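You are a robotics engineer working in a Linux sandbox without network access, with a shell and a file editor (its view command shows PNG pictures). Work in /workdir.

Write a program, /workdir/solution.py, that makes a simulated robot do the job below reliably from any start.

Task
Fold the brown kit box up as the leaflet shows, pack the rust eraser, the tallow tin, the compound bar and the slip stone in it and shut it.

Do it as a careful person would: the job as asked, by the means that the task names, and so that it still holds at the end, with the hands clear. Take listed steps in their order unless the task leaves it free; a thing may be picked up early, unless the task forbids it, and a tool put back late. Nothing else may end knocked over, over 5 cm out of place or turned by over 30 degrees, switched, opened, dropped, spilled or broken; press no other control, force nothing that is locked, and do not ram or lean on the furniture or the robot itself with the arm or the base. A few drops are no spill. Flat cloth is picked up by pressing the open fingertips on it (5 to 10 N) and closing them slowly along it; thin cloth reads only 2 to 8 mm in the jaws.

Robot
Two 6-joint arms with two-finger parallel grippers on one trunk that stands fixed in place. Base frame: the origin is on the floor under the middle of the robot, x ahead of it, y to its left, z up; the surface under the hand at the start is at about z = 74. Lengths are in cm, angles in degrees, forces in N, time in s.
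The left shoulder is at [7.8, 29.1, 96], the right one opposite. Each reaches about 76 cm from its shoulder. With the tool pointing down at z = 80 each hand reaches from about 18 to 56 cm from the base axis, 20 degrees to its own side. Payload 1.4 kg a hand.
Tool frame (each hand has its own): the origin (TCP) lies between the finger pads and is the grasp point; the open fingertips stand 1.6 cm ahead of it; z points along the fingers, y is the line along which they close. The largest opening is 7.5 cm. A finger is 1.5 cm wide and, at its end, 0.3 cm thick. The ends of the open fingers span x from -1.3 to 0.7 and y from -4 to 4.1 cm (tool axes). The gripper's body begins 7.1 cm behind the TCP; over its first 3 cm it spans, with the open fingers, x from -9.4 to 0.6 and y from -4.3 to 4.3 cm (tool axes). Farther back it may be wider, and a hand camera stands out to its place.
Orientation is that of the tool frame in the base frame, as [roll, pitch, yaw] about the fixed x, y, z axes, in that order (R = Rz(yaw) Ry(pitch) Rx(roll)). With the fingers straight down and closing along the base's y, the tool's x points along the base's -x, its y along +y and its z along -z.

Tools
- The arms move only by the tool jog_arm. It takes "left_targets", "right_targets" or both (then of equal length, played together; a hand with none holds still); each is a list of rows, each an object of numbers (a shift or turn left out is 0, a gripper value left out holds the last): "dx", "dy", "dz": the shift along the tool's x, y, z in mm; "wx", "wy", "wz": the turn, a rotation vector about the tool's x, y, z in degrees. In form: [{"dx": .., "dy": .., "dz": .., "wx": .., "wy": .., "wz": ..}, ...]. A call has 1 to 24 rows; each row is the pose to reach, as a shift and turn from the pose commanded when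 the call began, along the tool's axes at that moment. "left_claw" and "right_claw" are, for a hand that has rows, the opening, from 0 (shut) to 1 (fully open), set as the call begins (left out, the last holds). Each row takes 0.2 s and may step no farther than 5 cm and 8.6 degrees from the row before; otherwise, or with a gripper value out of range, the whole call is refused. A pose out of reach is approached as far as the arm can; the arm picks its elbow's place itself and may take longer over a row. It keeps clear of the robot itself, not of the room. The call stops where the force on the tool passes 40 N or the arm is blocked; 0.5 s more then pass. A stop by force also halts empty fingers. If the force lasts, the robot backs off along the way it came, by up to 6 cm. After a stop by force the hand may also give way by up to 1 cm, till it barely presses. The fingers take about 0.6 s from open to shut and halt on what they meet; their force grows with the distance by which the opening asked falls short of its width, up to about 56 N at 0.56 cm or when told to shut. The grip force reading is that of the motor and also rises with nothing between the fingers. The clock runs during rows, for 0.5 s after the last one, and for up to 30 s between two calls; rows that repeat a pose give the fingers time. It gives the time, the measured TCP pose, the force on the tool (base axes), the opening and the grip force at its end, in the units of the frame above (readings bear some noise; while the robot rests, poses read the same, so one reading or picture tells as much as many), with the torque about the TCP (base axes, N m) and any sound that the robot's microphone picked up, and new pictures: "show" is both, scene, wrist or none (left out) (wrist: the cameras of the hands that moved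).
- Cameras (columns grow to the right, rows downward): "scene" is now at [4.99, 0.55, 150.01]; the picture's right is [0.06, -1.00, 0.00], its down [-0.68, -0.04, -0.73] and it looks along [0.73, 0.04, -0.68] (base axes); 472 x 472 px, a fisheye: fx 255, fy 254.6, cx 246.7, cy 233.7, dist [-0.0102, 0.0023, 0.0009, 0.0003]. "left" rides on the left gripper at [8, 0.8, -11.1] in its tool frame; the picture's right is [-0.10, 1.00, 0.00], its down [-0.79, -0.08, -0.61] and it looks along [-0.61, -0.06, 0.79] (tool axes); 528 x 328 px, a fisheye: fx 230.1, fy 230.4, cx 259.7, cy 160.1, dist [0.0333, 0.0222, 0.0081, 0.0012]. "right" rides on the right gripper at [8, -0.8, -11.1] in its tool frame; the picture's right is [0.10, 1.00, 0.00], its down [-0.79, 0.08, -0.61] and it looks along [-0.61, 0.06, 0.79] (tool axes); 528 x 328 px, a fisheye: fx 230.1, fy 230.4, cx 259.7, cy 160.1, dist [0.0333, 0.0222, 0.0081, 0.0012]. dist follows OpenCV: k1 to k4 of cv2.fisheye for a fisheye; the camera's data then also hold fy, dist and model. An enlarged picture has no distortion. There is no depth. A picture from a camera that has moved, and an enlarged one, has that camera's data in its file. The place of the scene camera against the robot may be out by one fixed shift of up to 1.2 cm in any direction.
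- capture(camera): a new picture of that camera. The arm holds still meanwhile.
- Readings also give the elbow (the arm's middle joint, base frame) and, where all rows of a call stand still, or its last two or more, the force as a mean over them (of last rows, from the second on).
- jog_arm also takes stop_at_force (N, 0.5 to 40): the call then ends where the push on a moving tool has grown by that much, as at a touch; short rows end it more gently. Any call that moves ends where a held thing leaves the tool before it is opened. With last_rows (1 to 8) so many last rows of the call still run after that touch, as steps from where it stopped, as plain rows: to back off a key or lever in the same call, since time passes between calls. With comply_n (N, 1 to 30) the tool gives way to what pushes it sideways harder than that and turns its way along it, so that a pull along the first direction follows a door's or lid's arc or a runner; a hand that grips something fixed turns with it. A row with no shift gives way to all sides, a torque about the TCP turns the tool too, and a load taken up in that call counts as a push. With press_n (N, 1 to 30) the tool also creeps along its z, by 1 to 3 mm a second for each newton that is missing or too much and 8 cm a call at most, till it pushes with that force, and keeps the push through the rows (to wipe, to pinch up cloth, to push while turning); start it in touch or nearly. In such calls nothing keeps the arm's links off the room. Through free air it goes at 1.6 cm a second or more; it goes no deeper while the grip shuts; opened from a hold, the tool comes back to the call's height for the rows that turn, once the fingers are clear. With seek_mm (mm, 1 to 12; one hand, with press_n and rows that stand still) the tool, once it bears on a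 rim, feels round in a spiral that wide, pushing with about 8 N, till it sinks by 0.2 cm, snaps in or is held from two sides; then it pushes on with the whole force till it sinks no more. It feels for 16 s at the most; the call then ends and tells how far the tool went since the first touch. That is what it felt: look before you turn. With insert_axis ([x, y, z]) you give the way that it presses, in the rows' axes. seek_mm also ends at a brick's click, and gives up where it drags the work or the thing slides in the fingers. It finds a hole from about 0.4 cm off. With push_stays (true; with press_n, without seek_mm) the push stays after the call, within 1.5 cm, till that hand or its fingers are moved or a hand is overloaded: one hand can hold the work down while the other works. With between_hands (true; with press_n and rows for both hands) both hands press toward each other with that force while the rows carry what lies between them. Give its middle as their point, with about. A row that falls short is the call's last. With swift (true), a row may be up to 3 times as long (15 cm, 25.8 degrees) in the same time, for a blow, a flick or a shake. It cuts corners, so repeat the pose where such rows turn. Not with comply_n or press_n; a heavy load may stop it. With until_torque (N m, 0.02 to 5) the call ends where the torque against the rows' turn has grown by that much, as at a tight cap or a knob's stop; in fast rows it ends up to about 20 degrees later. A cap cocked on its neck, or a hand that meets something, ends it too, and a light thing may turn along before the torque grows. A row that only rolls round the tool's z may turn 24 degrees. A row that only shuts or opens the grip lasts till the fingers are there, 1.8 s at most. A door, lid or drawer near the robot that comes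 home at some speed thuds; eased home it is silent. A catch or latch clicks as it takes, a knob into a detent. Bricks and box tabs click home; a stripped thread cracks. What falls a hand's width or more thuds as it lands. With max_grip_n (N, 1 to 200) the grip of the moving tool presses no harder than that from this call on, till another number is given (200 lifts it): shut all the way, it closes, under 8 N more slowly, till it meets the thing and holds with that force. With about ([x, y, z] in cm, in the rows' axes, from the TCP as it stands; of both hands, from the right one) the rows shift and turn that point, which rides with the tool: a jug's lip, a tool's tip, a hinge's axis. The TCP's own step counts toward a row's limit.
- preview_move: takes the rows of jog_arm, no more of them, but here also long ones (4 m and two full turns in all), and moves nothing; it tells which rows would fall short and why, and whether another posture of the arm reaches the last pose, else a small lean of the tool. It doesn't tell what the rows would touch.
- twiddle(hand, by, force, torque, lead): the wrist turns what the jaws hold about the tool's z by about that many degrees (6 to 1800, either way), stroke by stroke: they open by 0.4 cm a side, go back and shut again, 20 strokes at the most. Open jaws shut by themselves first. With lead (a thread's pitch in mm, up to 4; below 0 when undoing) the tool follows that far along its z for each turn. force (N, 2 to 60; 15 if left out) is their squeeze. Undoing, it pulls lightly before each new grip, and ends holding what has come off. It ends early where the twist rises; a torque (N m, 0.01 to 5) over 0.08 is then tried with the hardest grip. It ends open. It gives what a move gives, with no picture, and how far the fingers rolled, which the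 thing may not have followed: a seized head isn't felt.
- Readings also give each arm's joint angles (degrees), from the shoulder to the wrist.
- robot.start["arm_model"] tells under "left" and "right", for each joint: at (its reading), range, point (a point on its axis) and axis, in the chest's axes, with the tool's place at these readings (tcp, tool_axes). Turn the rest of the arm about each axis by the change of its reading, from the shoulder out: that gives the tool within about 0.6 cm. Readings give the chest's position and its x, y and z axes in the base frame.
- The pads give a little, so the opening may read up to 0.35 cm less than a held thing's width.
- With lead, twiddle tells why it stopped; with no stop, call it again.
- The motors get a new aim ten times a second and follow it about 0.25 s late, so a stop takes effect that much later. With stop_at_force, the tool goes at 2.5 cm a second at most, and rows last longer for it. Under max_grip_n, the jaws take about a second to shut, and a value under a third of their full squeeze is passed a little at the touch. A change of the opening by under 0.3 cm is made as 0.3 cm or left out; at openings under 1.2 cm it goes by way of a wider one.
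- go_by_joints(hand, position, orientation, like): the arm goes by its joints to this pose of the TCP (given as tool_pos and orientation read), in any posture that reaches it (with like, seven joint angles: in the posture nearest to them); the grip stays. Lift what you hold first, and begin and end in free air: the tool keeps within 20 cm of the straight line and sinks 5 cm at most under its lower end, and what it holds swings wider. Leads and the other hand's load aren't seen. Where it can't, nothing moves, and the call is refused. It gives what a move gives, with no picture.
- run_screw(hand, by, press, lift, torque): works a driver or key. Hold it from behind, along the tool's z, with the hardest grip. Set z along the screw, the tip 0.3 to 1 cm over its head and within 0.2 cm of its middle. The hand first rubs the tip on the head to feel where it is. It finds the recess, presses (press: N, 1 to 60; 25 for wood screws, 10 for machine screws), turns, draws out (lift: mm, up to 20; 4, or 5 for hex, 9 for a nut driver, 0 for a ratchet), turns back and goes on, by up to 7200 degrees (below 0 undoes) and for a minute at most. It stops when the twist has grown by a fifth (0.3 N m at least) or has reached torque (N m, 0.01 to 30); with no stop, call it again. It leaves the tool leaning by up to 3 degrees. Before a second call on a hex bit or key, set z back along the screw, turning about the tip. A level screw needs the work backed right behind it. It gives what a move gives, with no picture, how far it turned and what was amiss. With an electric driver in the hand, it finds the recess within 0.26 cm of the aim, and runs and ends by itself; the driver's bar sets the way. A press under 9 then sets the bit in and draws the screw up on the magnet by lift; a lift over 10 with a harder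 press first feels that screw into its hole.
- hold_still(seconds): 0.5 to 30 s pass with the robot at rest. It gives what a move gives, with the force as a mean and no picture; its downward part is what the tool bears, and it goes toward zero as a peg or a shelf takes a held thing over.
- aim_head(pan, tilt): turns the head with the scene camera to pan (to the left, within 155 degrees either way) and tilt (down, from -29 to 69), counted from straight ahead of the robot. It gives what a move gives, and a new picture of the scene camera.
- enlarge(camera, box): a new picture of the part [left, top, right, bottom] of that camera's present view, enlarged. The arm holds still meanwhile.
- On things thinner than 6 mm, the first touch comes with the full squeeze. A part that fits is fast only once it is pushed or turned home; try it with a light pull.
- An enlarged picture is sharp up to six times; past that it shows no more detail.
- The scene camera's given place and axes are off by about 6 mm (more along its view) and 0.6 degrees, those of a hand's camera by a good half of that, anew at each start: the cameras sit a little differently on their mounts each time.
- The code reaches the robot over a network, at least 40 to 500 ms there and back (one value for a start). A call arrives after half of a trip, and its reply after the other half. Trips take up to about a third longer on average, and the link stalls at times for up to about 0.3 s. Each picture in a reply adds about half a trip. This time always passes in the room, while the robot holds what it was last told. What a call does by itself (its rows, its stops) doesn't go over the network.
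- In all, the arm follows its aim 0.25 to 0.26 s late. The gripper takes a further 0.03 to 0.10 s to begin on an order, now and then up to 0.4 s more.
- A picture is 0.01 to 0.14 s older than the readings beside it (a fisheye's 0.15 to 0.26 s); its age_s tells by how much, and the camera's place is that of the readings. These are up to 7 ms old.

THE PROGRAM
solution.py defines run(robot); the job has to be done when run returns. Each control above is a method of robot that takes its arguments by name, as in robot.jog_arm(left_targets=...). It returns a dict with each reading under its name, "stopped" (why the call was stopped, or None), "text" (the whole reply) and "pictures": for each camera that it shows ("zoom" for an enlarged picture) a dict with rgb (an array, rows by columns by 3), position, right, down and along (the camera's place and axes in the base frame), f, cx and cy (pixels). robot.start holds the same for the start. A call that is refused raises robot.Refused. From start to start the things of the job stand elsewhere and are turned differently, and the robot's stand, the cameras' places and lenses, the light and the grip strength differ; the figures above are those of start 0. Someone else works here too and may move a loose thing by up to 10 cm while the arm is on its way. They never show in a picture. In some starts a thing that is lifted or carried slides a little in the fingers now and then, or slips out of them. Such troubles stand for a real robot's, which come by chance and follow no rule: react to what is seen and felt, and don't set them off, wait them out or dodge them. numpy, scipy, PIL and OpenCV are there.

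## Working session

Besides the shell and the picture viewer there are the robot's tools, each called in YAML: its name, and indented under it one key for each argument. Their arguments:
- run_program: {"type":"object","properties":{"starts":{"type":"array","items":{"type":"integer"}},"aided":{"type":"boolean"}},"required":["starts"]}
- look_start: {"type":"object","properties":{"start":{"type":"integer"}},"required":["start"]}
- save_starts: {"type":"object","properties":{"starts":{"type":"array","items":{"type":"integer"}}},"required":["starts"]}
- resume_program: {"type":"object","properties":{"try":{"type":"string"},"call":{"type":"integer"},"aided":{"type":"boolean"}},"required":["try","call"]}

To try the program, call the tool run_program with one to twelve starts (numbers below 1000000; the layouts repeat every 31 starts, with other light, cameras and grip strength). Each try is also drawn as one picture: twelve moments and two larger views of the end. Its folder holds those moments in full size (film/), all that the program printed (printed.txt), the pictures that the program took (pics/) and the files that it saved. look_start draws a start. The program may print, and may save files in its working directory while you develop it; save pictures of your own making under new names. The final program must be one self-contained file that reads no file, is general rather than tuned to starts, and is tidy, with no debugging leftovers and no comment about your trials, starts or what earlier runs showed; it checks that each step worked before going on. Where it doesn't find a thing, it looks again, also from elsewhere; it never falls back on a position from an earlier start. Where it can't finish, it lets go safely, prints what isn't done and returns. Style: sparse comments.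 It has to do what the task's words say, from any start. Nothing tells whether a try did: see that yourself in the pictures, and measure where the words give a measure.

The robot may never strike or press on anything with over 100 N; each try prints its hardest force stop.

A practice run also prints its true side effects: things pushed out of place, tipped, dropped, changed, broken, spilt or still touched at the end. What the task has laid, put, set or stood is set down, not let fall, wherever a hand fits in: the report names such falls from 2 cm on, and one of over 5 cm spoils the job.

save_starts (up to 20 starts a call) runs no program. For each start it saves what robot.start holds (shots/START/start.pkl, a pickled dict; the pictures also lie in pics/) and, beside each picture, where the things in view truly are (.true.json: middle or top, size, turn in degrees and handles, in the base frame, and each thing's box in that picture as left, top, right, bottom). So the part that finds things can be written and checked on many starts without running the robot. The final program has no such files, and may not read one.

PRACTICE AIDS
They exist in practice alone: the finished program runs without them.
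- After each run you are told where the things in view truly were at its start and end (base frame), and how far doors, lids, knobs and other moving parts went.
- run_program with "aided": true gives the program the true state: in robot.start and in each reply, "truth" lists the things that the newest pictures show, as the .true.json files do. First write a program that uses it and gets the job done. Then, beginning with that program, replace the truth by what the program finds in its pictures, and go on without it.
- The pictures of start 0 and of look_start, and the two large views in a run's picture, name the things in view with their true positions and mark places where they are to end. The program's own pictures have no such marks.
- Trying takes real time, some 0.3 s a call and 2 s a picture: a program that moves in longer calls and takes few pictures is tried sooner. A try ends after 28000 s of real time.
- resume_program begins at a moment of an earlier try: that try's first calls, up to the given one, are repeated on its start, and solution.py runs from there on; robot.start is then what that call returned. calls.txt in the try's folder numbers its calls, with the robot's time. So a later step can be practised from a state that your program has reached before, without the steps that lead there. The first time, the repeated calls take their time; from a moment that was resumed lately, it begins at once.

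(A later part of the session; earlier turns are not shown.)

View /tmp/m.png

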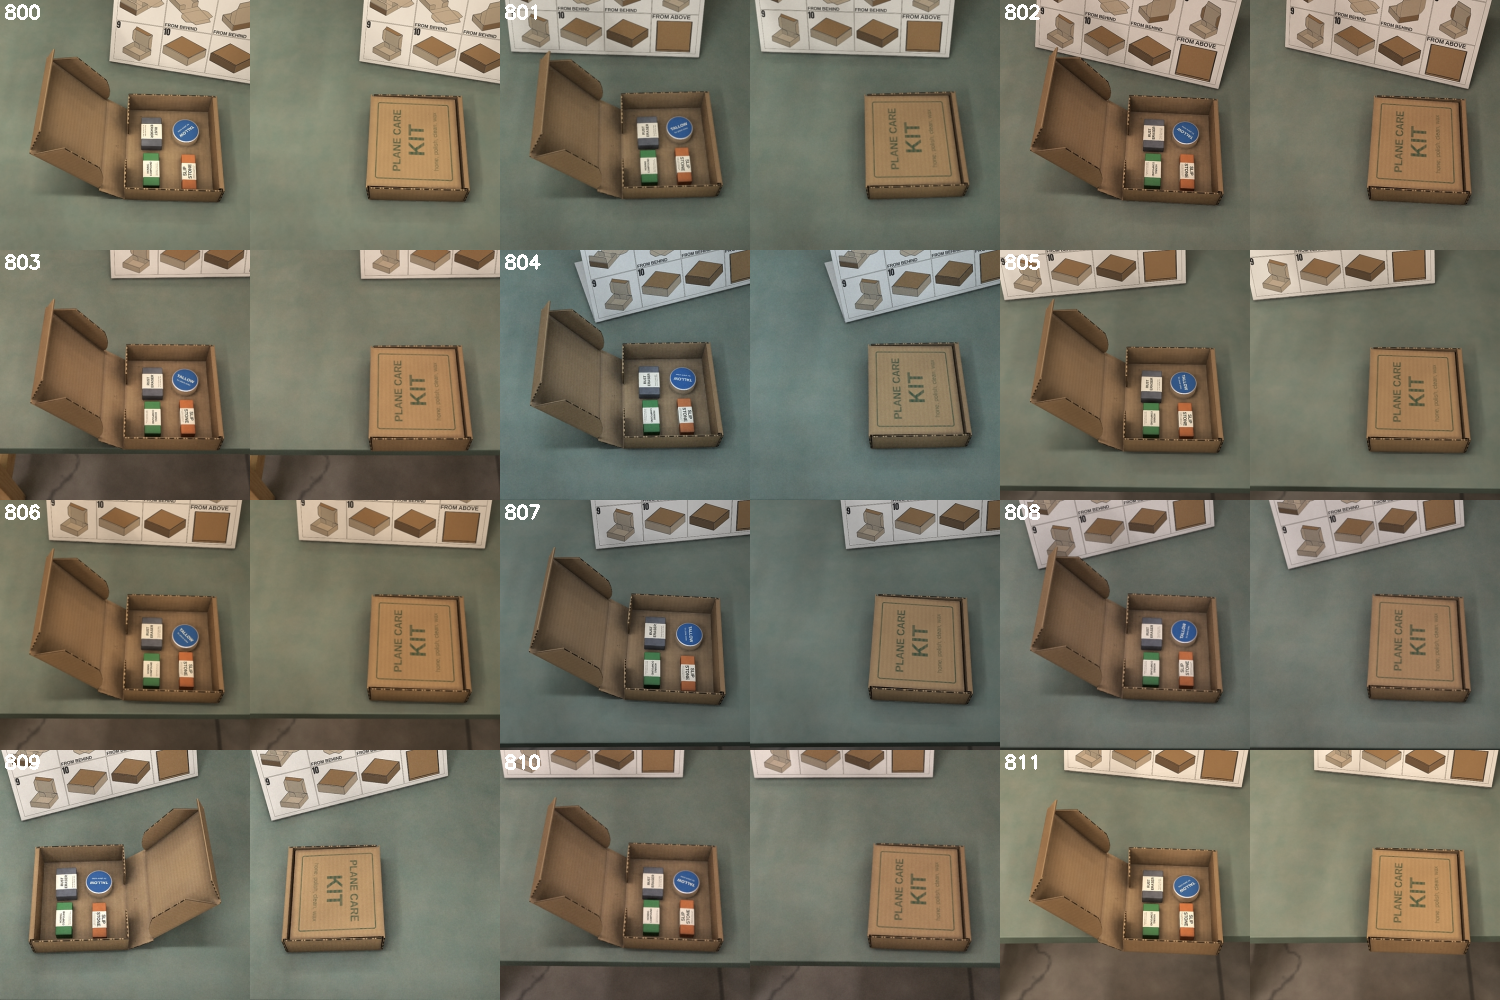

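run_program:
  starts: [812,813,814,815,816,817,818,819,820,821,822,823]

```text
start 812: the program ran to its end; ended at 1218 s after 562 calls; force stops 0; side effects: none; picture: runs/097_start812/film.png
truly, at the start (base frame, cm): brown kit box middle [40.8, -19.2, 74.1], turned -14.0 degrees; rust eraser middle [60.4, 18.7, 75.0], turned 157.0 degrees; brown kit box inside top [40.9, -19.1, 74.3], turned -14.0 degrees; tallow tin middle [32.8, -39.0, 75.2], turned 40.0 degrees; compound bar middle [45.0, 23.7, 75.0], turned -19.0 degrees; slip stone middle [36.7, -50.5, 74.9], turned 176.0 degrees; brown kit box left front ear middle [26.1, -27.1, 74.1], turned to -0.0 degrees (shut 90.0, open 0.0); brown kit box left side middle [28.8, -16.2, 74.1], turned to 0.0 degrees (shut 90.0, open 0.0); brown kit box front wall middle [38.0, -30.3, 74.2], turned to 0.0 degrees (shut 90.0, open 0.0); brown kit box wall top middle [37.3, -33.3, 74.1], turned to -0.0 degrees (shut 90.0, open 0.0); brown kit box inner wall middle [36.5, -36.3, 74.1], turned to -0.0 degrees (shut 90.0, open 0.0); post cap middle [36.5, 60.0, 74.8], turned -90.0 degrees; brown kit box left back ear middle [31.6, -5.3, 74.1], turned to 0.0 degrees (shut 90.0, open 0.0); brown kit box back wall middle [43.6, -8.2, 74.1], turned to 0.0 degrees (shut 90.0, open 0.0); post cap middle [41.7, 60.0, 74.8], turned -90.0 degrees; brown kit box right front ear middle [50.1, -33.2, 74.1], turned to -0.0 degrees (shut 90.0, open 0.0)
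truly, at the end (base frame, cm): brown kit box middle [39.6, -5.8, 74.1], turned -2.0 degrees; compound bar middle [35.7, -2.3, 75.3], turned -1.0 degrees; brown kit box wall top middle [39.3, -14.1, 79.7], turned to 80.1 degrees (shut 90.0, open 0.0); brown kit box front wall middle [39.3, -14.5, 76.9], turned to 89.6 degrees (shut 90.0, open 0.0); brown kit box inner wall middle [39.3, -13.8, 77.1], turned to 99.1 degrees (shut 90.0, open 0.0); brown kit box lid flap middle [39.3, -13.3, 76.7], turned to 85.4 degrees (shut 90.0, open 0.0); post cap middle [36.5, 60.0, 74.8], turned -90.0 degrees; post cap middle [41.7, 60.0, 74.8], turned -90.0 degrees; post cap middle [46.9, 60.0, 74.8], turned -90.0 degrees; brown kit box left side middle [29.9, -5.5, 76.9], turned to 89.7 degrees (shut 90.0, open 0.0); brown kit box lid middle [39.6, -5.1, 79.3], turned to 94.4 degrees (shut 90.0, open 0.0); brown kit box left lid wing middle [30.5, -5.1, 77.2], turned to 94.0 degrees (shut 90.0, open 0.0); post cap middle [52.1, 60.0, 74.8], turned -90.0 degrees; brown kit box left back ear middle [33.1, 2.7, 76.9], turned to 89.9 degrees (shut 90.0, open 0.0); brown kit box back wall middle [39.8, 3.0, 76.9], turned to 87.9 degrees (shut 90.0, open 0.0); brown kit box right lid wing middle [48.5, -5.7, 77.2], turned to 96.6 degrees (shut 90.0, open 0.0)
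truly, parts that move: brown kit box left front ear turns from 90 (shut) to 0 (open) degrees: -0 at the start, -33.7 to 166.9 on the way, 89.6 at the end; brown kit box left side turns from 90 (shut) to 0 (open) degrees: 0 at the start, -0.6 to 148.2 on the way, 89.7 at the end; brown kit box front wall turns from 90 (shut) to 0 (open) degrees: 0 at the start, 0 to 90.5 on the way, 89.6 at the end; brown kit box wall top turns from 90 (shut) to 0 (open) degrees: -0 at the start, -0 to 97.8 on the way, 80.1 at the end; brown kit box inner wall turns from 90 (shut) to 0 (open) degrees: -0 at the start, -0 to 107.5 on the way, 99.1 at the end; brown kit box left back ear turns from 90 (shut) to 0 (open) degrees: 0 at the start, -33.7 to 165.6 on the way, 89.9 at the end; brown kit box back wall turns from 90 (shut) to 0 (open) degrees: 0 at the start, -2.7 to 90.4 on the way, 87.9 at the end; brown kit box right front ear turns from 90 (shut) to 0 (open) degrees: -0 at the start, -28.8 to 166.9 on the way, 89.6 at the end
The box is folded, packed and shut.

start 813: the program ran to its end; ended at 1217 s after 551 calls; force stops 0; side effects: none; picture: runs/097_start813/film.png
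truly, at the start (base frame, cm): brown kit box middle [49.0, 9.5, 74.1], turned -11.0 degrees; rust eraser middle [51.5, 43.6, 75.3], turned -150.0 degrees; brown kit box inside top [49.0, 9.6, 74.3], turned -11.0 degrees; tallow tin middle [45.0, -21.5, 75.0], turned 175.0 degrees; compound bar middle [38.2, 50.7, 75.0], turned 119.0 degrees; slip stone middle [52.5, -36.4, 74.9], turned -92.0 degrees; brown kit box left lid wing middle [42.4, 34.0, 74.2], turned to 0.0 degrees (shut 90.0, open 0.0); brown kit box left back ear middle [39.1, 23.0, 74.1], turned to 0.0 degrees (shut 90.0, open 0.0); post cap middle [36.5, 80.0, 74.8], turned -90.0 degrees; brown kit box lid flap middle [55.5, 41.6, 74.1], turned to -0.0 degrees (shut 90.0, open 0.0); brown kit box inner wall middle [45.5, -7.7, 74.1], turned to 0.0 degrees (shut 90.0, open 0.0); post cap middle [41.7, 80.0, 74.8], turned -90.0 degrees; brown kit box lid middle [53.4, 31.4, 74.1], turned to 0.0 degrees (shut 90.0, open 0.0)
truly, at the end (base frame, cm): brown kit box middle [38.3, -6.0, 74.1], turned -5.0 degrees; compound bar middle [34.3, -2.4, 75.3], turned -5.0 degrees; brown kit box wall top middle [37.5, -14.3, 79.7], turned to 81.1 degrees (shut 90.0, open 0.0); brown kit box front wall middle [37.5, -14.7, 76.9], turned to 89.6 degrees (shut 90.0, open 0.0); brown kit box inner wall middle [37.6, -14.0, 77.0], turned to 98.9 degrees (shut 90.0, open 0.0); brown kit box lid flap middle [37.6, -13.6, 76.7], turned to 84.5 degrees (shut 90.0, open 0.0); brown kit box lid middle [38.4, -5.3, 79.3], turned to 94.4 degrees (shut 90.0, open 0.0); brown kit box left side middle [28.7, -5.2, 76.9], turned to 89.7 degrees (shut 90.0, open 0.0); brown kit box left lid wing middle [29.4, -4.8, 77.2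], turned to 95.4 degrees (shut 90.0, open 0.0); brown kit box left back ear middle [32.4, 2.9, 76.9], turned to 89.9 degrees (shut 90.0, open 0.0); brown kit box back wall middle [39.1, 2.7, 76.9], turned to 87.9 degrees (shut 90.0, open 0.0); brown kit box right lid wing middle [47.2, -6.4, 77.2], turned to 97.5 degrees (shut 90.0, open 0.0); brown kit box right side middle [47.9, -6.9, 76.9], turned to 89.7 degrees (shut 90.0, open 0.0)
truly, parts that move: brown kit box left lid wing turns from 90 (shut) to 0 (open) degrees: 0 at the start, 0 to 168.2 on the way, 95.4 at the end; brown kit box left back ear turns from 90 (shut) to 0 (open) degrees: 0 at the start, -26.7 to 166.4 on the way, 89.9 at the end; brown kit box lid flap turns from 90 (shut) to 0 (open) degrees: -0 at the start, -0 to 116.8 on the way, 84.5 at the end; brown kit box inner wall turns from 90 (shut) to 0 (open) degrees: 0 at the start, 0 to 111.5 on the way, 98.9 at the end; brown kit box lid turns from 90 (shut) to 0 (open) degrees: 0 at the start, -0.9 to 94.4 on the way, 94.4 at the end; brown kit box left side turns from 90 (shut) to 0 (open) degrees: 0 at the start, -0.5 to 145.9 on the way, 89.7 at the end; brown kit box back wall turns from 90 (shut) to 0 (open) degrees: -0 at the start, -3.8 to 90.5 on the way, 87.9 at the end; brown kit box right lid wing turns from 90 (shut) to 0 (open) degrees: 0 at the start, 0 to 172 on the way, 97.5 at the end
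The box is folded, packed and shut.

start 814: the program ran to its end; ended at 1117 s after 519 calls; force stops 0; side effects: none; picture: runs/097_start814/film.png
truly, at the start (base frame, cm): brown kit box middle [43.4, -6.2, 74.2], turned 24.0 degrees; rust eraser middle [60.2, 26.9, 75.0], turned -173.0 degrees; brown kit box inside top [43.3, -6.1, 74.3], turned 24.0 degrees; tallow tin middle [53.5, -34.8, 75.0], turned 20.0 degrees; compound bar middle [32.6, 31.6, 75.0], turned -89.0 degrees; slip stone middle [57.1, -42.0, 74.9], turned -11.0 degrees; brown kit box lid middle [34.1, 14.1, 74.2], turned to 0.1 degrees (shut 90.0, open 0.0); brown kit box left lid wing middle [23.6, 9.7, 74.2], turned to 0.0 degrees (shut 90.0, open 0.0); brown kit box back wall middle [38.6, 4.2, 74.2], turned to -0.1 degrees (shut 90.0, open 0.0); brown kit box lid flap middle [29.8, 23.6, 74.1], turned to -0.0 degrees (shut 90.0, open 0.0); brown kit box left back ear middle [27.4, -1.1, 74.2], turned to -0.0 degrees (shut 90.0, open 0.0); brown kit box right lid wing middle [44.3, 19.1, 74.2], turned to -0.0 degrees (shut 90.0, open 0.0); brown kit box right back ear middle [50.0, 9.2, 74.2], turned to -0.0 degrees (shut 90.0, open 0.0); brown kit box left side middle [32.0, -11.4, 74.2], turned to -0.0 degrees (shut 90.0, open 0.0); brown kit box right side middle [54.7, -1.1, 74.2], turned to -0.0 degrees (shut 90.0, open 0.0); brown kit box left front ear middle [36.7, -21.6, 74.2], turned to 0.0 degrees (shut 90.0, open 0.0)
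truly, at the end (base frame, cm): brown kit box middle [40.1, -6.0, 74.1], turned -1.0 degrees; compound bar middle [36.1, -2.8, 75.3], turned 179.0 degrees; brown kit box wall top middle [40.0, -14.4, 79.7], turned to 80.5 degrees (shut 90.0, open 0.0); brown kit box front wall middle [39.9, -14.7, 76.9], turned to 89.6 degrees (shut 90.0, open 0.0); brown kit box inner wall middle [40.0, -14.0, 77.1], turned to 98.7 degrees (shut 90.0, open 0.0); brown kit box lid flap middle [40.0, -13.5, 76.7], turned to 85.8 degrees (shut 90.0, open 0.0); brown kit box left side middle [30.4, -5.8, 76.9], turned to 89.7 degrees (shut 90.0, open 0.0); brown kit box left lid wing middle [31.0, -5.4, 77.2], turned to 93.0 degrees (shut 90.0, open 0.0); brown kit box lid middle [40.1, -5.3, 79.3], turned to 94.1 degrees (shut 90.0, open 0.0); brown kit box left back ear middle [33.5, 2.4, 76.9], turned to 90.3 degrees (shut 90.0, open 0.0); post cap middle [36.5, 70.0, 74.8], turned -90.0 degrees; brown kit box back wall middle [40.3, 2.7, 76.9], turned to 88.2 degrees (shut 90.0, open 0.0); brown kit box right lid wing middle [49.0, -5.8, 77.2], turned to 97.1 degrees (shut 90.0, open 0.0); brown kit box right side middle [49.8, -6.2, 76.9], turned to 89.7 degrees (shut 90.0, open 0.0); post cap middle [41.7, 70.0, 74.8], turned -90.0 degrees; post cap middle [46.9, 70.0, 74.8], turned -90.0 degrees
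truly, parts that move: brown kit box lid turns from 90 (shut) to 0 (open) degrees: 0.1 at the start, -0.5 to 94.1 on the way, 94.1 at the end; brown kit box left lid wing turns from 90 (shut) to 0 (open) degrees: 0 at the start, 0 to 164.8 on the way, 93 at the end; brown kit box back wall turns from 90 (shut) to 0 (open) degrees: -0.1 at the start, -3.7 to 90.5 on the way, 88.2 at the end; brown kit box lid flap turns from 90 (shut) to 0 (open) degrees: -0 at the start, -0 to 119.8 on the way, 85.8 at the end; brown kit box left back ear turns from 90 (shut) to 0 (open) degrees: -0 at the start, -25.5 to 168.5 on the way, 90.3 at the end; brown kit box right lid wing turns from 90 (shut) to 0 (open) degrees: -0 at the start, -0 to 172 on the way, 97.1 at the end; brown kit box right back ear turns from 90 (shut) to 0 (open) degrees: -0 at the start, -28.4 to 167.7 on the way, 90.3 at the end; brown kit box left side turns from 90 (shut) to 0 (open) degrees: -0 at the start, -0.6 to 145.5 on the way, 89.7 at the end
The box is folded, packed and shut.

start 815: the program ran to its end; ended at 1123 s after 503 calls; force stops 0; side effects: none; picture: runs/097_start815/film.png
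truly, at the start (base frame, cm): brown kit box middle [31.7, -7.1, 74.1], turned 14.0 degrees; rust eraser middle [46.3, 31.1, 75.0], turned -13.0 degrees; brown kit box inside top [31.6, -6.9, 74.3], turned 14.0 degrees; tallow tin middle [32.1, -34.6, 75.0], turned -33.0 degrees; compound bar middle [27.8, 35.5, 75.0], turned 81.0 degrees; slip stone middle [59.2, -34.8, 74.9], turned -169.0 degrees; brown kit box front wall middle [34.4, -18.2, 74.1], turned to -0.0 degrees (shut 90.0, open 0.0); brown kit box wall top middle [35.1, -21.2, 74.1], turned to -0.0 degrees (shut 90.0, open 0.0); brown kit box left front ear middle [22.3, -21.0, 74.1], turned to -0.0 degrees (shut 90.0, open 0.0); brown kit box inner wall middle [35.8, -24.1, 74.1], turned to -0.0 degrees (shut 90.0, open 0.0); brown kit box left side middle [19.6, -10.0, 74.1], turned to 0.0 degrees (shut 90.0, open 0.0); brown kit box lid middle [26.4, 14.6, 74.1], turned to -0.0 degrees (shut 90.0, open 0.0); brown kit box back wall middle [29.0, 4.0, 74.1], turned to -0.0 degrees (shut 90.0, open 0.0); brown kit box right front ear middle [46.4, -15.1, 74.1], turned to -0.0 degrees (shut 90.0, open 0.0); brown kit box right lid wing middle [37.3, 17.6, 74.1], turned to 0.0 degrees (shut 90.0, open 0.0); brown kit box right side middle [43.7, -4.1, 74.1], turned to 0.0 degrees (shut 90.0, open 0.0)
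truly, at the end (base frame, cm): brown kit box middle [40.9, -5.9, 74.1], turned 1.0 degrees; compound bar middle [36.6, -2.8, 75.3], turned 1.0 degrees; brown kit box wall top middle [41.0, -14.2, 79.7], turned to 80.8 degrees (shut 90.0, open 0.0); brown kit box front wall middle [41.0, -14.5, 76.9], turned to 89.6 degrees (shut 90.0, open 0.0); brown kit box inner wall middle [41.0, -13.8, 77.1], turned to 98.4 degrees (shut 90.0, open 0.0); brown kit box lid flap middle [41.0, -13.4, 76.7], turned to 85.4 degrees (shut 90.0, open 0.0); brown kit box left side middle [31.2, -6.0, 76.9], turned to 89.7 degrees (shut 90.0, open 0.0); brown kit box left lid wing middle [31.8, -5.6, 77.2], turned to 94.3 degrees (shut 90.0, open 0.0); brown kit box lid middle [40.8, -5.2, 79.3], turned to 94.5 degrees (shut 90.0, open 0.0); brown kit box left back ear middle [34.0, 2.4, 76.9], turned to 89.5 degrees (shut 90.0, open 0.0); brown kit box back wall middle [40.7, 2.9, 76.9], turned to 87.9 degrees (shut 90.0, open 0.0); brown kit box right lid wing middle [49.8, -5.3, 77.2], turned to 97.4 degrees (shut 90.0, open 0.0); brown kit box right side middle [50.5, -5.7, 76.9], turned to 89.7 degrees (shut 90.0, open 0.0)
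truly, parts that move: brown kit box front wall turns from 90 (shut) to 0 (open) degrees: -0 at the start, -0 to 90.9 on the way, 89.6 at the end; brown kit box wall top turns from 90 (shut) to 0 (open) degrees: -0 at the start, -0 to 97.8 on the way, 80.8 at the end; brown kit box left front ear turns from 90 (shut) to 0 (open) degrees: -0 at the start, -33.1 to 168.2 on the way, 89.6 at the end; brown kit box inner wall turns from 90 (shut) to 0 (open) degrees: -0 at the start, -0 to 106.5 on the way, 98.4 at the end; brown kit box left side turns from 90 (shut) to 0 (open) degrees: 0 at the start, 0 to 148.1 on the way, 89.7 at the end; brown kit box lid turns from 90 (shut) to 0 (open) degrees: -0 at the start, -0.5 to 94.5 on the way, 94.5 at the end; brown kit box back wall turns from 90 (shut) to 0 (open) degrees: -0 at the start, -3 to 90.4 on the way, 87.9 at the end; brown kit box right front ear turns from 90 (shut) to 0 (open) degrees: -0 at the start, -22.1 to 166.5 on the way, 89.6 at the end
The box is folded, packed and shut.

start 816: the program ran to its end; ended at 1189 s after 498 calls; force stops 0; side effects: none; picture: runs/097_start816/film.png
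truly, at the start (base frame, cm): brown kit box middle [50.1, -3.7, 74.2], turned 10.0 degrees; rust eraser middle [68.5, 35.0, 75.0], turned 155.0 degrees; brown kit box inside top [50.1, -3.5, 74.3], turned 10.0 degrees; tallow tin middle [33.9, -31.1, 75.0], turned 26.0 degrees; compound bar middle [36.1, 32.2, 75.0], turned -115.0 degrees; slip stone middle [49.2, -29.0, 74.9], turned 53.0 degrees; brown kit box left back ear middle [36.0, 5.3, 74.2], turned to -0.0 degrees (shut 90.0, open 0.0); brown kit box left lid wing middle [35.1, 16.7, 74.2], turned to -0.0 degrees (shut 90.0, open 0.0); brown kit box left side middle [37.9, -5.8, 74.2], turned to -0.0 degrees (shut 90.0, open 0.0); brown kit box left front ear middle [39.8, -16.9, 74.2], turned to 0.0 degrees (shut 90.0, open 0.0); brown kit box back wall middle [48.2, 7.6, 74.2], turned to -0.1 degrees (shut 90.0, open 0.0); brown kit box lid middle [46.4, 18.3, 74.2], turned to 0.1 degrees (shut 90.0, open 0.0); brown kit box lid flap middle [44.6, 28.6, 74.1], turned to -0.0 degrees (shut 90.0, open 0.0); brown kit box front wall middle [52.0, -15.0, 74.2], turned to 0.0 degrees (shut 90.0, open 0.0); brown kit box wall top middle [52.6, -18.0, 74.2], turned to -0.0 degrees (shut 90.0, open 0.0); brown kit box inner wall middle [53.1, -21.0, 74.2], turned to 0.0 degrees (shut 90.0, open 0.0)
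truly, at the end (base frame, cm): brown kit box middle [40.2, -5.8, 74.1], turned 1.0 degrees; rust eraser middle [35.7, -2.7, 75.3], turned -179.0 degrees; brown kit box wall top middle [40.4, -14.1, 79.7], turned to 81.8 degrees (shut 90.0, open 0.0); brown kit box front wall middle [40.4, -14.5, 76.9], turned to 89.5 degrees (shut 90.0, open 0.0); brown kit box inner wall middle [40.4, -13.8, 77.0], turned to 97.4 degrees (shut 90.0, open 0.0); brown kit box lid flap middle [40.4, -13.3, 76.7], turned to 85.4 degrees (shut 90.0, open 0.0); brown kit box left side middle [30.5, -6.0, 76.9], turned to 89.7 degrees (shut 90.0, open 0.0); brown kit box left lid wing middle [31.2, -5.6, 77.2], turned to 95.9 degrees (shut 90.0, open 0.0); brown kit box lid middle [40.2, -5.1, 79.3], turned to 94.4 degrees (shut 90.0, open 0.0); brown kit box left back ear middle [33.3, 2.4, 76.9], turned to 89.6 degrees (shut 90.0, open 0.0); brown kit box back wall middle [40.0, 3.0, 76.9], turned to 87.9 degrees (shut 90.0, open 0.0); brown kit box right lid wing middle [49.1, -5.1, 77.2], turned to 97.9 degrees (shut 90.0, open 0.0); brown kit box right side middle [49.8, -5.6, 76.9], turned to 89.7 degrees (shut 90.0, open 0.0)
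truly, parts that move: brown kit box left back ear turns from 90 (shut) to 0 (open) degrees: -0 at the start, -53.7 to 167.7 on the way, 89.6 at the end; brown kit box left lid wing turns from 90 (shut) to 0 (open) degrees: -0 at the start, -0 to 167.4 on the way, 95.9 at the end; brown kit box left side turns from 90 (shut) to 0 (open) degrees: -0 at the start, -1.7 to 153.4 on the way, 89.7 at the end; brown kit box left front ear turns from 90 (shut) to 0 (open) degrees: 0 at the start, -53.8 to 167.3 on the way, 89.6 at the end; brown kit box back wall turns from 90 (shut) to 0 (open) degrees: -0.1 at the start, -2.4 to 90.4 on the way, 87.9 at the end; brown kit box lid turns from 90 (shut) to 0 (open) degrees: 0.1 at the start, -0.6 to 94.5 on the way, 94.4 at the end; brown kit box lid flap turns from 90 (shut) to 0 (open) degrees: -0 at the start, -0 to 118.4 on the way, 85.4 at the end; brown kit box front wall turns from 90 (shut) to 0 (open) degrees: 0 at the start, 0 to 90.5 on the way, 89.5 at the end
The box is folded, packed and shut.

start 817: the program ran to its end; ended at 1204 s after 566 calls; force stops 0; side effects: none; picture: runs/097_start817/film.png
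truly, at the start (base frame, cm): brown kit box middle [48.6, 3.5, 74.1], turned 12.0 degrees; rust eraser middle [50.3, 44.3, 75.0], turned 180.0 degrees; brown kit box inside top [48.5, 3.7, 74.3], turned 12.0 degrees; tallow tin middle [58.6, -23.8, 75.0], turned 178.0 degrees; compound bar middle [41.9, 39.5, 75.2], turned -100.0 degrees; slip stone middle [60.9, -41.3, 74.9], turned 165.0 degrees; brown kit box left lid wing middle [32.6, 23.2, 74.2], turned to 0.0 degrees (shut 90.0, open 0.0); brown kit box left back ear middle [34.0, 11.8, 74.1], turned to 0.0 degrees (shut 90.0, open 0.0); brown kit box lid middle [43.8, 25.3, 74.2], turned to 0.0 degrees (shut 90.0, open 0.0); brown kit box back wall middle [46.1, 14.7, 74.1], turned to -0.0 degrees (shut 90.0, open 0.0); brown kit box left side middle [36.5, 0.8, 74.1], turned to 0.0 degrees (shut 90.0, open 0.0); brown kit box lid flap middle [41.5, 35.5, 74.1], turned to -0.0 degrees (shut 90.0, open 0.0); brown kit box right lid wing middle [54.8, 28.1, 74.2], turned to 0.0 degrees (shut 90.0, open 0.0); brown kit box right back ear middle [58.3, 17.2, 74.1], turned to 0.0 degrees (shut 90.0, open 0.0); brown kit box left front ear middle [38.9, -10.1, 74.1], turned to -0.0 degrees (shut 90.0, open 0.0); brown kit box front wall middle [51.0, -7.6, 74.1], turned to -0.0 degrees (shut 90.0, open 0.0)
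truly, at the end (base frame, cm): brown kit box middle [41.9, -6.4, 74.1], turned -3.0 degrees; compound bar middle [38.3, -2.7, 75.3], turned 177.0 degrees; brown kit box wall top middle [41.5, -14.7, 79.7], turned to 81.6 degrees (shut 90.0, open 0.0); brown kit box front wall middle [41.5, -15.1, 76.9], turned to 89.5 degrees (shut 90.0, open 0.0); brown kit box inner wall middle [41.5, -14.3, 77.0], turned to 97.6 degrees (shut 90.0, open 0.0); brown kit box lid flap middle [41.5, -13.9, 76.7], turned to 85.4 degrees (shut 90.0, open 0.0); brown kit box left side middle [32.3, -5.8, 76.9], turned to 89.7 degrees (shut 90.0, open 0.0); brown kit box left lid wing middle [33.1, -5.4, 77.2], turned to 97.3 degrees (shut 90.0, open 0.0); brown kit box lid middle [42.0, -5.7, 79.3], turned to 94.4 degrees (shut 90.0, open 0.0); brown kit box left back ear middle [35.7, 2.3, 76.9], turned to 89.5 degrees (shut 90.0, open 0.0); brown kit box back wall middle [42.4, 2.4, 76.9], turned to 87.9 degrees (shut 90.0, open 0.0); brown kit box right lid wing middle [50.9, -6.5, 77.2], turned to 97.7 degrees (shut 90.0, open 0.0); brown kit box right side middle [51.6, -6.9, 76.9], turned to 89.7 degrees (shut 90.0, open 0.0)
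truly, parts that move: brown kit box left lid wing turns from 90 (shut) to 0 (open) degrees: 0 at the start, 0 to 172 on the way, 97.3 at the end; brown kit box left back ear turns from 90 (shut) to 0 (open) degrees: 0 at the start, -49.4 to 166.8 on the way, 89.5 at the end; brown kit box lid turns from 90 (shut) to 0 (open) degrees: 0 at the start, -0.6 to 94.5 on the way, 94.4 at the end; brown kit box back wall turns from 90 (shut) to 0 (open) degrees: -0 at the start, -3.5 to 90.5 on the way, 87.9 at the end; brown kit box left side turns from 90 (shut) to 0 (open) degrees: 0 at the start, -1.6 to 152.3 on the way, 89.7 at the end; brown kit box lid flap turns from 90 (shut) to 0 (open) degrees: -0 at the start, -0 to 112 on the way, 85.4 at the end; brown kit box right lid wing turns from 90 (shut) to 0 (open) degrees: 0 at the start, 0 to 172 on the way, 97.7 at the end; brown kit box right back ear turns from 90 (shut) to 0 (open) degrees: 0 at the start, -28.2 to 171.1 on the way, 89.5 at the end
The box is folded, packed and shut.

start 818: the program ran to its end; ended at 1139 s after 531 calls; force stops 0; side effects: none; picture: runs/097_start818/film.png
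truly, at the start (base frame, cm): brown kit box middle [51.8, 4.2, 74.2], turned 171.0 degrees; rust eraser middle [36.6, 40.9, 75.0], turned 73.0 degrees; brown kit box inside top [51.8, 4.0, 74.3], turned 171.0 degrees; tallow tin middle [55.4, -41.4, 75.0], turned -77.0 degrees; compound bar middle [34.0, 24.1, 75.0], turned 109.0 degrees; slip stone middle [44.2, -34.2, 74.9], turned 109.0 degrees; brown kit box right lid wing middle [37.0, -16.3, 74.2], turned to -0.0 degrees (shut 90.0, open 0.0); brown kit box right side middle [39.6, 6.2, 74.2], turned to -0.0 degrees (shut 90.0, open 0.0); brown kit box right front ear middle [41.4, 17.3, 74.2], turned to 0.0 degrees (shut 90.0, open 0.0); brown kit box lid middle [48.2, -17.8, 74.2], turned to 0.1 degrees (shut 90.0, open 0.0); brown kit box right back ear middle [37.8, -4.9, 74.2], turned to -0.0 degrees (shut 90.0, open 0.0); brown kit box lid flap middle [46.5, -28.1, 74.1], turned to -0.0 degrees (shut 90.0, open 0.0); brown kit box back wall middle [50.0, -7.1, 74.2], turned to -0.1 degrees (shut 90.0, open 0.0); brown kit box front wall middle [53.7, 15.5, 74.2], turned to 0.0 degrees (shut 90.0, open 0.0); brown kit box left lid wing middle [59.3, -20.0, 74.2], turned to -0.0 degrees (shut 90.0, open 0.0); brown kit box wall top middle [54.2, 18.5, 74.2], turned to -0.0 degrees (shut 90.0, open 0.0)
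truly, at the end (base frame, cm): brown kit box middle [39.2, 5.3, 74.1], turned -180.0 degrees; rust eraser middle [42.8, 8.5, 75.3], turned -1.0 degrees; brown kit box inside top [39.2, 5.1, 74.3], turned -180.0 degrees; tallow tin middle [42.7, 1.9, 75.3], turned -64.0 degrees; compound bar middle [35.2, 8.5, 75.3], turned -180.0 degrees; brown kit box wall top middle [39.2, 13.6, 79.7], turned to 80.5 degrees (shut 90.0, open 0.0); brown kit box right front ear middle [32.4, 13.6, 76.9], turned to 89.6 degrees (shut 90.0, open 0.0); brown kit box front wall middle [39.1, 13.9, 76.9], turned to 89.6 degrees (shut 90.0, open 0.0); brown kit box inner wall middle [39.2, 13.2, 77.1], turned to 98.7 degrees (shut 90.0, open 0.0); brown kit box lid flap middle [39.2, 12.8, 76.7], turned to 85.4 degrees (shut 90.0, open 0.0); brown kit box right side middle [29.5, 5.2, 76.9], turned to 89.7 degrees (shut 90.0, open 0.0); brown kit box lid middle [39.2, 4.5, 79.3], turned to 94.4 degrees (shut 90.0, open 0.0); brown kit box right lid wing middle [30.2, 4.8, 77.2], turned to 95.8 degrees (shut 90.0, open 0.0); brown kit box right back ear middle [32.5, -3.1, 76.9], turned to 89.9 degrees (shut 90.0, open 0.0); brown kit box back wall middle [39.2, -3.5, 76.9], turned to 87.9 degrees (shut 90.0, open 0.0); post cap middle [36.5, 70.0, 74.8], turned -90.0 degrees
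truly, parts that move: brown kit box right lid wing turns from 90 (shut) to 0 (open) degrees: -0 at the start, -0 to 170.2 on the way, 95.8 at the end; brown kit box right side turns from 90 (shut) to 0 (open) degrees: -0 at the start, -1.6 to 142.7 on the way, 89.7 at the end; brown kit box right front ear turns from 90 (shut) to 0 (open) degrees: 0 at the start, -18.1 to 166.9 on the way, 89.6 at the end; brown kit box lid turns from 90 (shut) to 0 (open) degrees: 0.1 at the start, -0.5 to 94.4 on the way, 94.4 at the end; brown kit box right back ear turns from 90 (shut) to 0 (open) degrees: -0 at the start, -18.1 to 168.5 on the way, 89.9 at the end; brown kit box lid flap turns from 90 (shut) to 0 (open) degrees: -0 at the start, -0 to 113.7 on the way, 85.4 at the end; brown kit box back wall turns from 90 (shut) to 0 (open) degrees: -0.1 at the start, -4 to 90.4 on the way, 87.9 at the end; brown kit box front wall turns from 90 (shut) to 0 (open) degrees: 0 at the start, 0 to 90.7 on the way, 89.6 at the end
The box is folded, packed and shut.

start 819: the program ran to its end; ended at 1120 s after 495 calls; force stops 0; side effects: none; picture: runs/097_start819/film.png
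truly, at the start (base frame, cm): brown kit box middle [50.7, -5.5, 74.1], turned 37.0 degrees; rust eraser middle [70.8, 36.3, 75.0], turned -75.0 degrees; brown kit box inside top [50.6, -5.4, 74.3], turned 37.0 degrees; tallow tin middle [41.0, -49.2, 75.0], turned 79.0 degrees; compound bar middle [45.0, 32.5, 75.0], turned -118.0 degrees; slip stone middle [56.4, -40.4, 74.9], turned 26.0 degrees; brown kit box left lid wing middle [28.0, 5.8, 74.1], turned to 0.0 degrees (shut 90.0, open 0.0); brown kit box lid middle [37.3, 12.3, 74.1], turned to -0.0 degrees (shut 90.0, open 0.0); brown kit box lid flap middle [31.0, 20.7, 74.1], turned to 0.0 degrees (shut 90.0, open 0.0); brown kit box back wall middle [43.9, 3.6, 74.1], turned to -0.0 degrees (shut 90.0, open 0.0); brown kit box left back ear middle [34.1, -4.0, 74.1], turned to 0.0 degrees (shut 90.0, open 0.0); brown kit box right lid wing middle [46.2, 19.4, 74.1], turned to 0.0 degrees (shut 90.0, open 0.0); brown kit box right back ear middle [53.9, 11.0, 74.1], turned to 0.0 degrees (shut 90.0, open 0.0); brown kit box left side middle [40.8, -13.0, 74.1], turned to 0.0 degrees (shut 90.0, open 0.0); brown kit box right side middle [60.7, 2.0, 74.1], turned to 0.0 degrees (shut 90.0, open 0.0); brown kit box left front ear middle [47.6, -22.0, 74.1], turned to -0.0 degrees (shut 90.0, open 0.0)
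truly, at the end (base frame, cm): brown kit box middle [42.8, -7.5, 74.1], turned -1.0 degrees; compound bar middle [38.9, -4.1, 75.3], turned 179.0 degrees; brown kit box wall top middle [42.6, -15.9, 79.7], turned to 80.4 degrees (shut 90.0, open 0.0); brown kit box front wall middle [42.6, -16.2, 76.9], turned to 89.6 degrees (shut 90.0, open 0.0); brown kit box inner wall middle [42.6, -15.5, 77.1], turned to 98.7 degrees (shut 90.0, open 0.0); brown kit box lid flap middle [42.6, -15.0, 76.7], turned to 85.4 degrees (shut 90.0, open 0.0); brown kit box left side middle [33.1, -7.3, 76.9], turned to 89.7 degrees (shut 90.0, open 0.0); brown kit box left lid wing middle [33.8, -6.8, 77.2], turned to 94.5 degrees (shut 90.0, open 0.0); brown kit box lid middle [42.8, -6.8, 79.3], turned to 94.4 degrees (shut 90.0, open 0.0); post cap middle [41.5, 65.0, 74.8], turned -90.0 degrees; post cap middle [46.7, 65.0, 74.8], turned -90.0 degrees; brown kit box left back ear middle [36.3, 1.0, 76.9], turned to 89.8 degrees (shut 90.0, open 0.0); brown kit box right lid wing middle [51.8, -7.3, 77.2], turned to 96.0 degrees (shut 90.0, open 0.0); post cap middle [51.9, 65.0, 74.8], turned -90.0 degrees; brown kit box right side middle [52.5, -7.8, 76.9], turned to 89.7 degrees (shut 90.0, open 0.0); brown kit box back wall middle [43.0, 1.3, 76.9], turned to 87.9 degrees (shut 90.0, open 0.0)
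truly, parts that move: brown kit box left lid wing turns from 90 (shut) to 0 (open) degrees: 0 at the start, 0 to 164.6 on the way, 94.5 at the end; brown kit box lid turns from 90 (shut) to 0 (open) degrees: -0 at the start, -0.7 to 94.4 on the way, 94.4 at the end; brown kit box lid flap turns from 90 (shut) to 0 (open) degrees: 0 at the start, -0.1 to 115.4 on the way, 85.4 at the end; brown kit box back wall turns from 90 (shut) to 0 (open) degrees: -0 at the start, -5.4 to 90.4 on the way, 87.9 at the end; brown kit box left back ear turns from 90 (shut) to 0 (open) degrees: 0 at the start, -70.6 to 167.3 on the way, 89.8 at the end; brown kit box right lid wing turns from 90 (shut) to 0 (open) degrees: 0 at the start, 0 to 170 on the way, 96 at the end; brown kit box right back ear turns from 90 (shut) to 0 (open) degrees: 0 at the start, -24 to 162.3 on the way, 89.8 at the end; brown kit box left side turns from 90 (shut) to 0 (open) degrees: 0 at the start, -2.2 to 158.6 on the way, 89.7 at the end
The box is folded, packed and shut.

start 820: the program ran to its end; ended at 1102 s after 514 calls; force stops 0; side effects: none; picture: runs/097_start820/film.png
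truly, at the start (base frame, cm): brown kit box middle [47.9, -3.3, 74.1], turned -10.0 degrees; rust eraser middle [46.5, 39.0, 75.0], turned 72.0 degrees; brown kit box inside top [47.9, -3.2, 74.3], turned -10.0 degrees; tallow tin middle [45.2, -41.2, 75.0], turned 40.0 degrees; compound bar middle [50.1, 28.4, 75.3], turned -136.0 degrees; slip stone middle [65.3, -46.5, 74.9], turned -41.0 degrees; brown kit box left front ear middle [33.8, -12.3, 74.1], turned to 0.0 degrees (shut 90.0, open 0.0); brown kit box inner wall middle [44.9, -20.6, 74.1], turned to 0.0 degrees (shut 90.0, open 0.0); brown kit box wall top middle [45.4, -17.6, 74.1], turned to 0.0 degrees (shut 90.0, open 0.0); brown kit box front wall middle [46.0, -14.6, 74.1], turned to -0.0 degrees (shut 90.0, open 0.0); brown kit box left side middle [35.7, -1.2, 74.1], turned to 0.0 degrees (shut 90.0, open 0.0); brown kit box right front ear middle [58.2, -16.5, 74.1], turned to -0.0 degrees (shut 90.0, open 0.0); post cap middle [41.5, 65.0, 74.8], turned -90.0 degrees; brown kit box left lid wing middle [40.6, 20.9, 74.1], turned to 0.0 degrees (shut 90.0, open 0.0); post cap middle [46.7, 65.0, 74.8], turned -90.0 degrees; brown kit box right side middle [60.1, -5.4, 74.1], turned to -0.0 degrees (shut 90.0, open 0.0)
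truly, at the end (base frame, cm): brown kit box middle [41.0, -5.2, 74.1], turned -5.0 degrees; compound bar middle [37.3, -1.8, 75.3], turned 175.0 degrees; brown kit box wall top middle [40.3, -13.5, 79.7], turned to 80.3 degrees (shut 90.0, open 0.0); brown kit box front wall middle [40.2, -13.8, 76.9], turned to 89.6 degrees (shut 90.0, open 0.0); brown kit box inner wall middle [40.3, -13.1, 77.1], turned to 98.8 degrees (shut 90.0, open 0.0); brown kit box lid flap middle [40.3, -12.6, 76.7], turned to 85.4 degrees (shut 90.0, open 0.0); post cap middle [41.5, 65.0, 74.8], turned -90.0 degrees; brown kit box left side middle [31.3, -4.3, 76.9], turned to 89.7 degrees (shut 90.0, open 0.0); brown kit box lid middle [41.0, -4.5, 79.3], turned to 94.4 degrees (shut 90.0, open 0.0); brown kit box left lid wing middle [32.0, -4.0, 77.2], turned to 94.5 degrees (shut 90.0, open 0.0); post cap middle [46.7, 65.0, 74.8], turned -90.0 degrees; brown kit box left back ear middle [35.0, 3.7, 76.9], turned to 89.9 degrees (shut 90.0, open 0.0); brown kit box right lid wing middle [49.9, -5.5, 77.2], turned to 97.5 degrees (shut 90.0, open 0.0); brown kit box right side middle [50.6, -6.0, 76.9], turned to 89.7 degrees (shut 90.0, open 0.0); brown kit box back wall middle [41.7, 3.6, 76.9], turned to 87.9 degrees (shut 90.0, open 0.0); post cap middle [51.9, 65.0, 74.8], turned -90.0 degrees
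truly, parts that move: brown kit box left front ear turns from 90 (shut) to 0 (open) degrees: 0 at the start, -61.8 to 167 on the way, 89.6 at the end; brown kit box inner wall turns from 90 (shut) to 0 (open) degrees: 0 at the start, 0 to 110.2 on the way, 98.8 at the end; brown kit box wall top turns from 90 (shut) to 0 (open) degrees: 0 at the start, 0 to 98.4 on the way, 80.3 at the end; brown kit box front wall turns from 90 (shut) to 0 (open) degrees: -0 at the start, -6.5 to 90.7 on the way, 89.6 at the end; brown kit box left side turns from 90 (shut) to 0 (open) degrees: 0 at the start, -2.4 to 155.9 on the way, 89.7 at the end; brown kit box right front ear turns from 90 (shut) to 0 (open) degrees: -0 at the start, -24.7 to 166.7 on the way, 89.6 at the end; brown kit box left lid wing turns from 90 (shut) to 0 (open) degrees: 0 at the start, -0.1 to 167.6 on the way, 94.5 at the end; brown kit box right side turns from 90 (shut) to 0 (open) degrees: -0 at the start, -0 to 145.2 on the way, 89.7 at the end
The box is folded, packed and shut.

start 821: the program ran to its end; ended at 1307 s after 500 calls; force stops 0; side effects: none; picture: runs/097_start821/film.png
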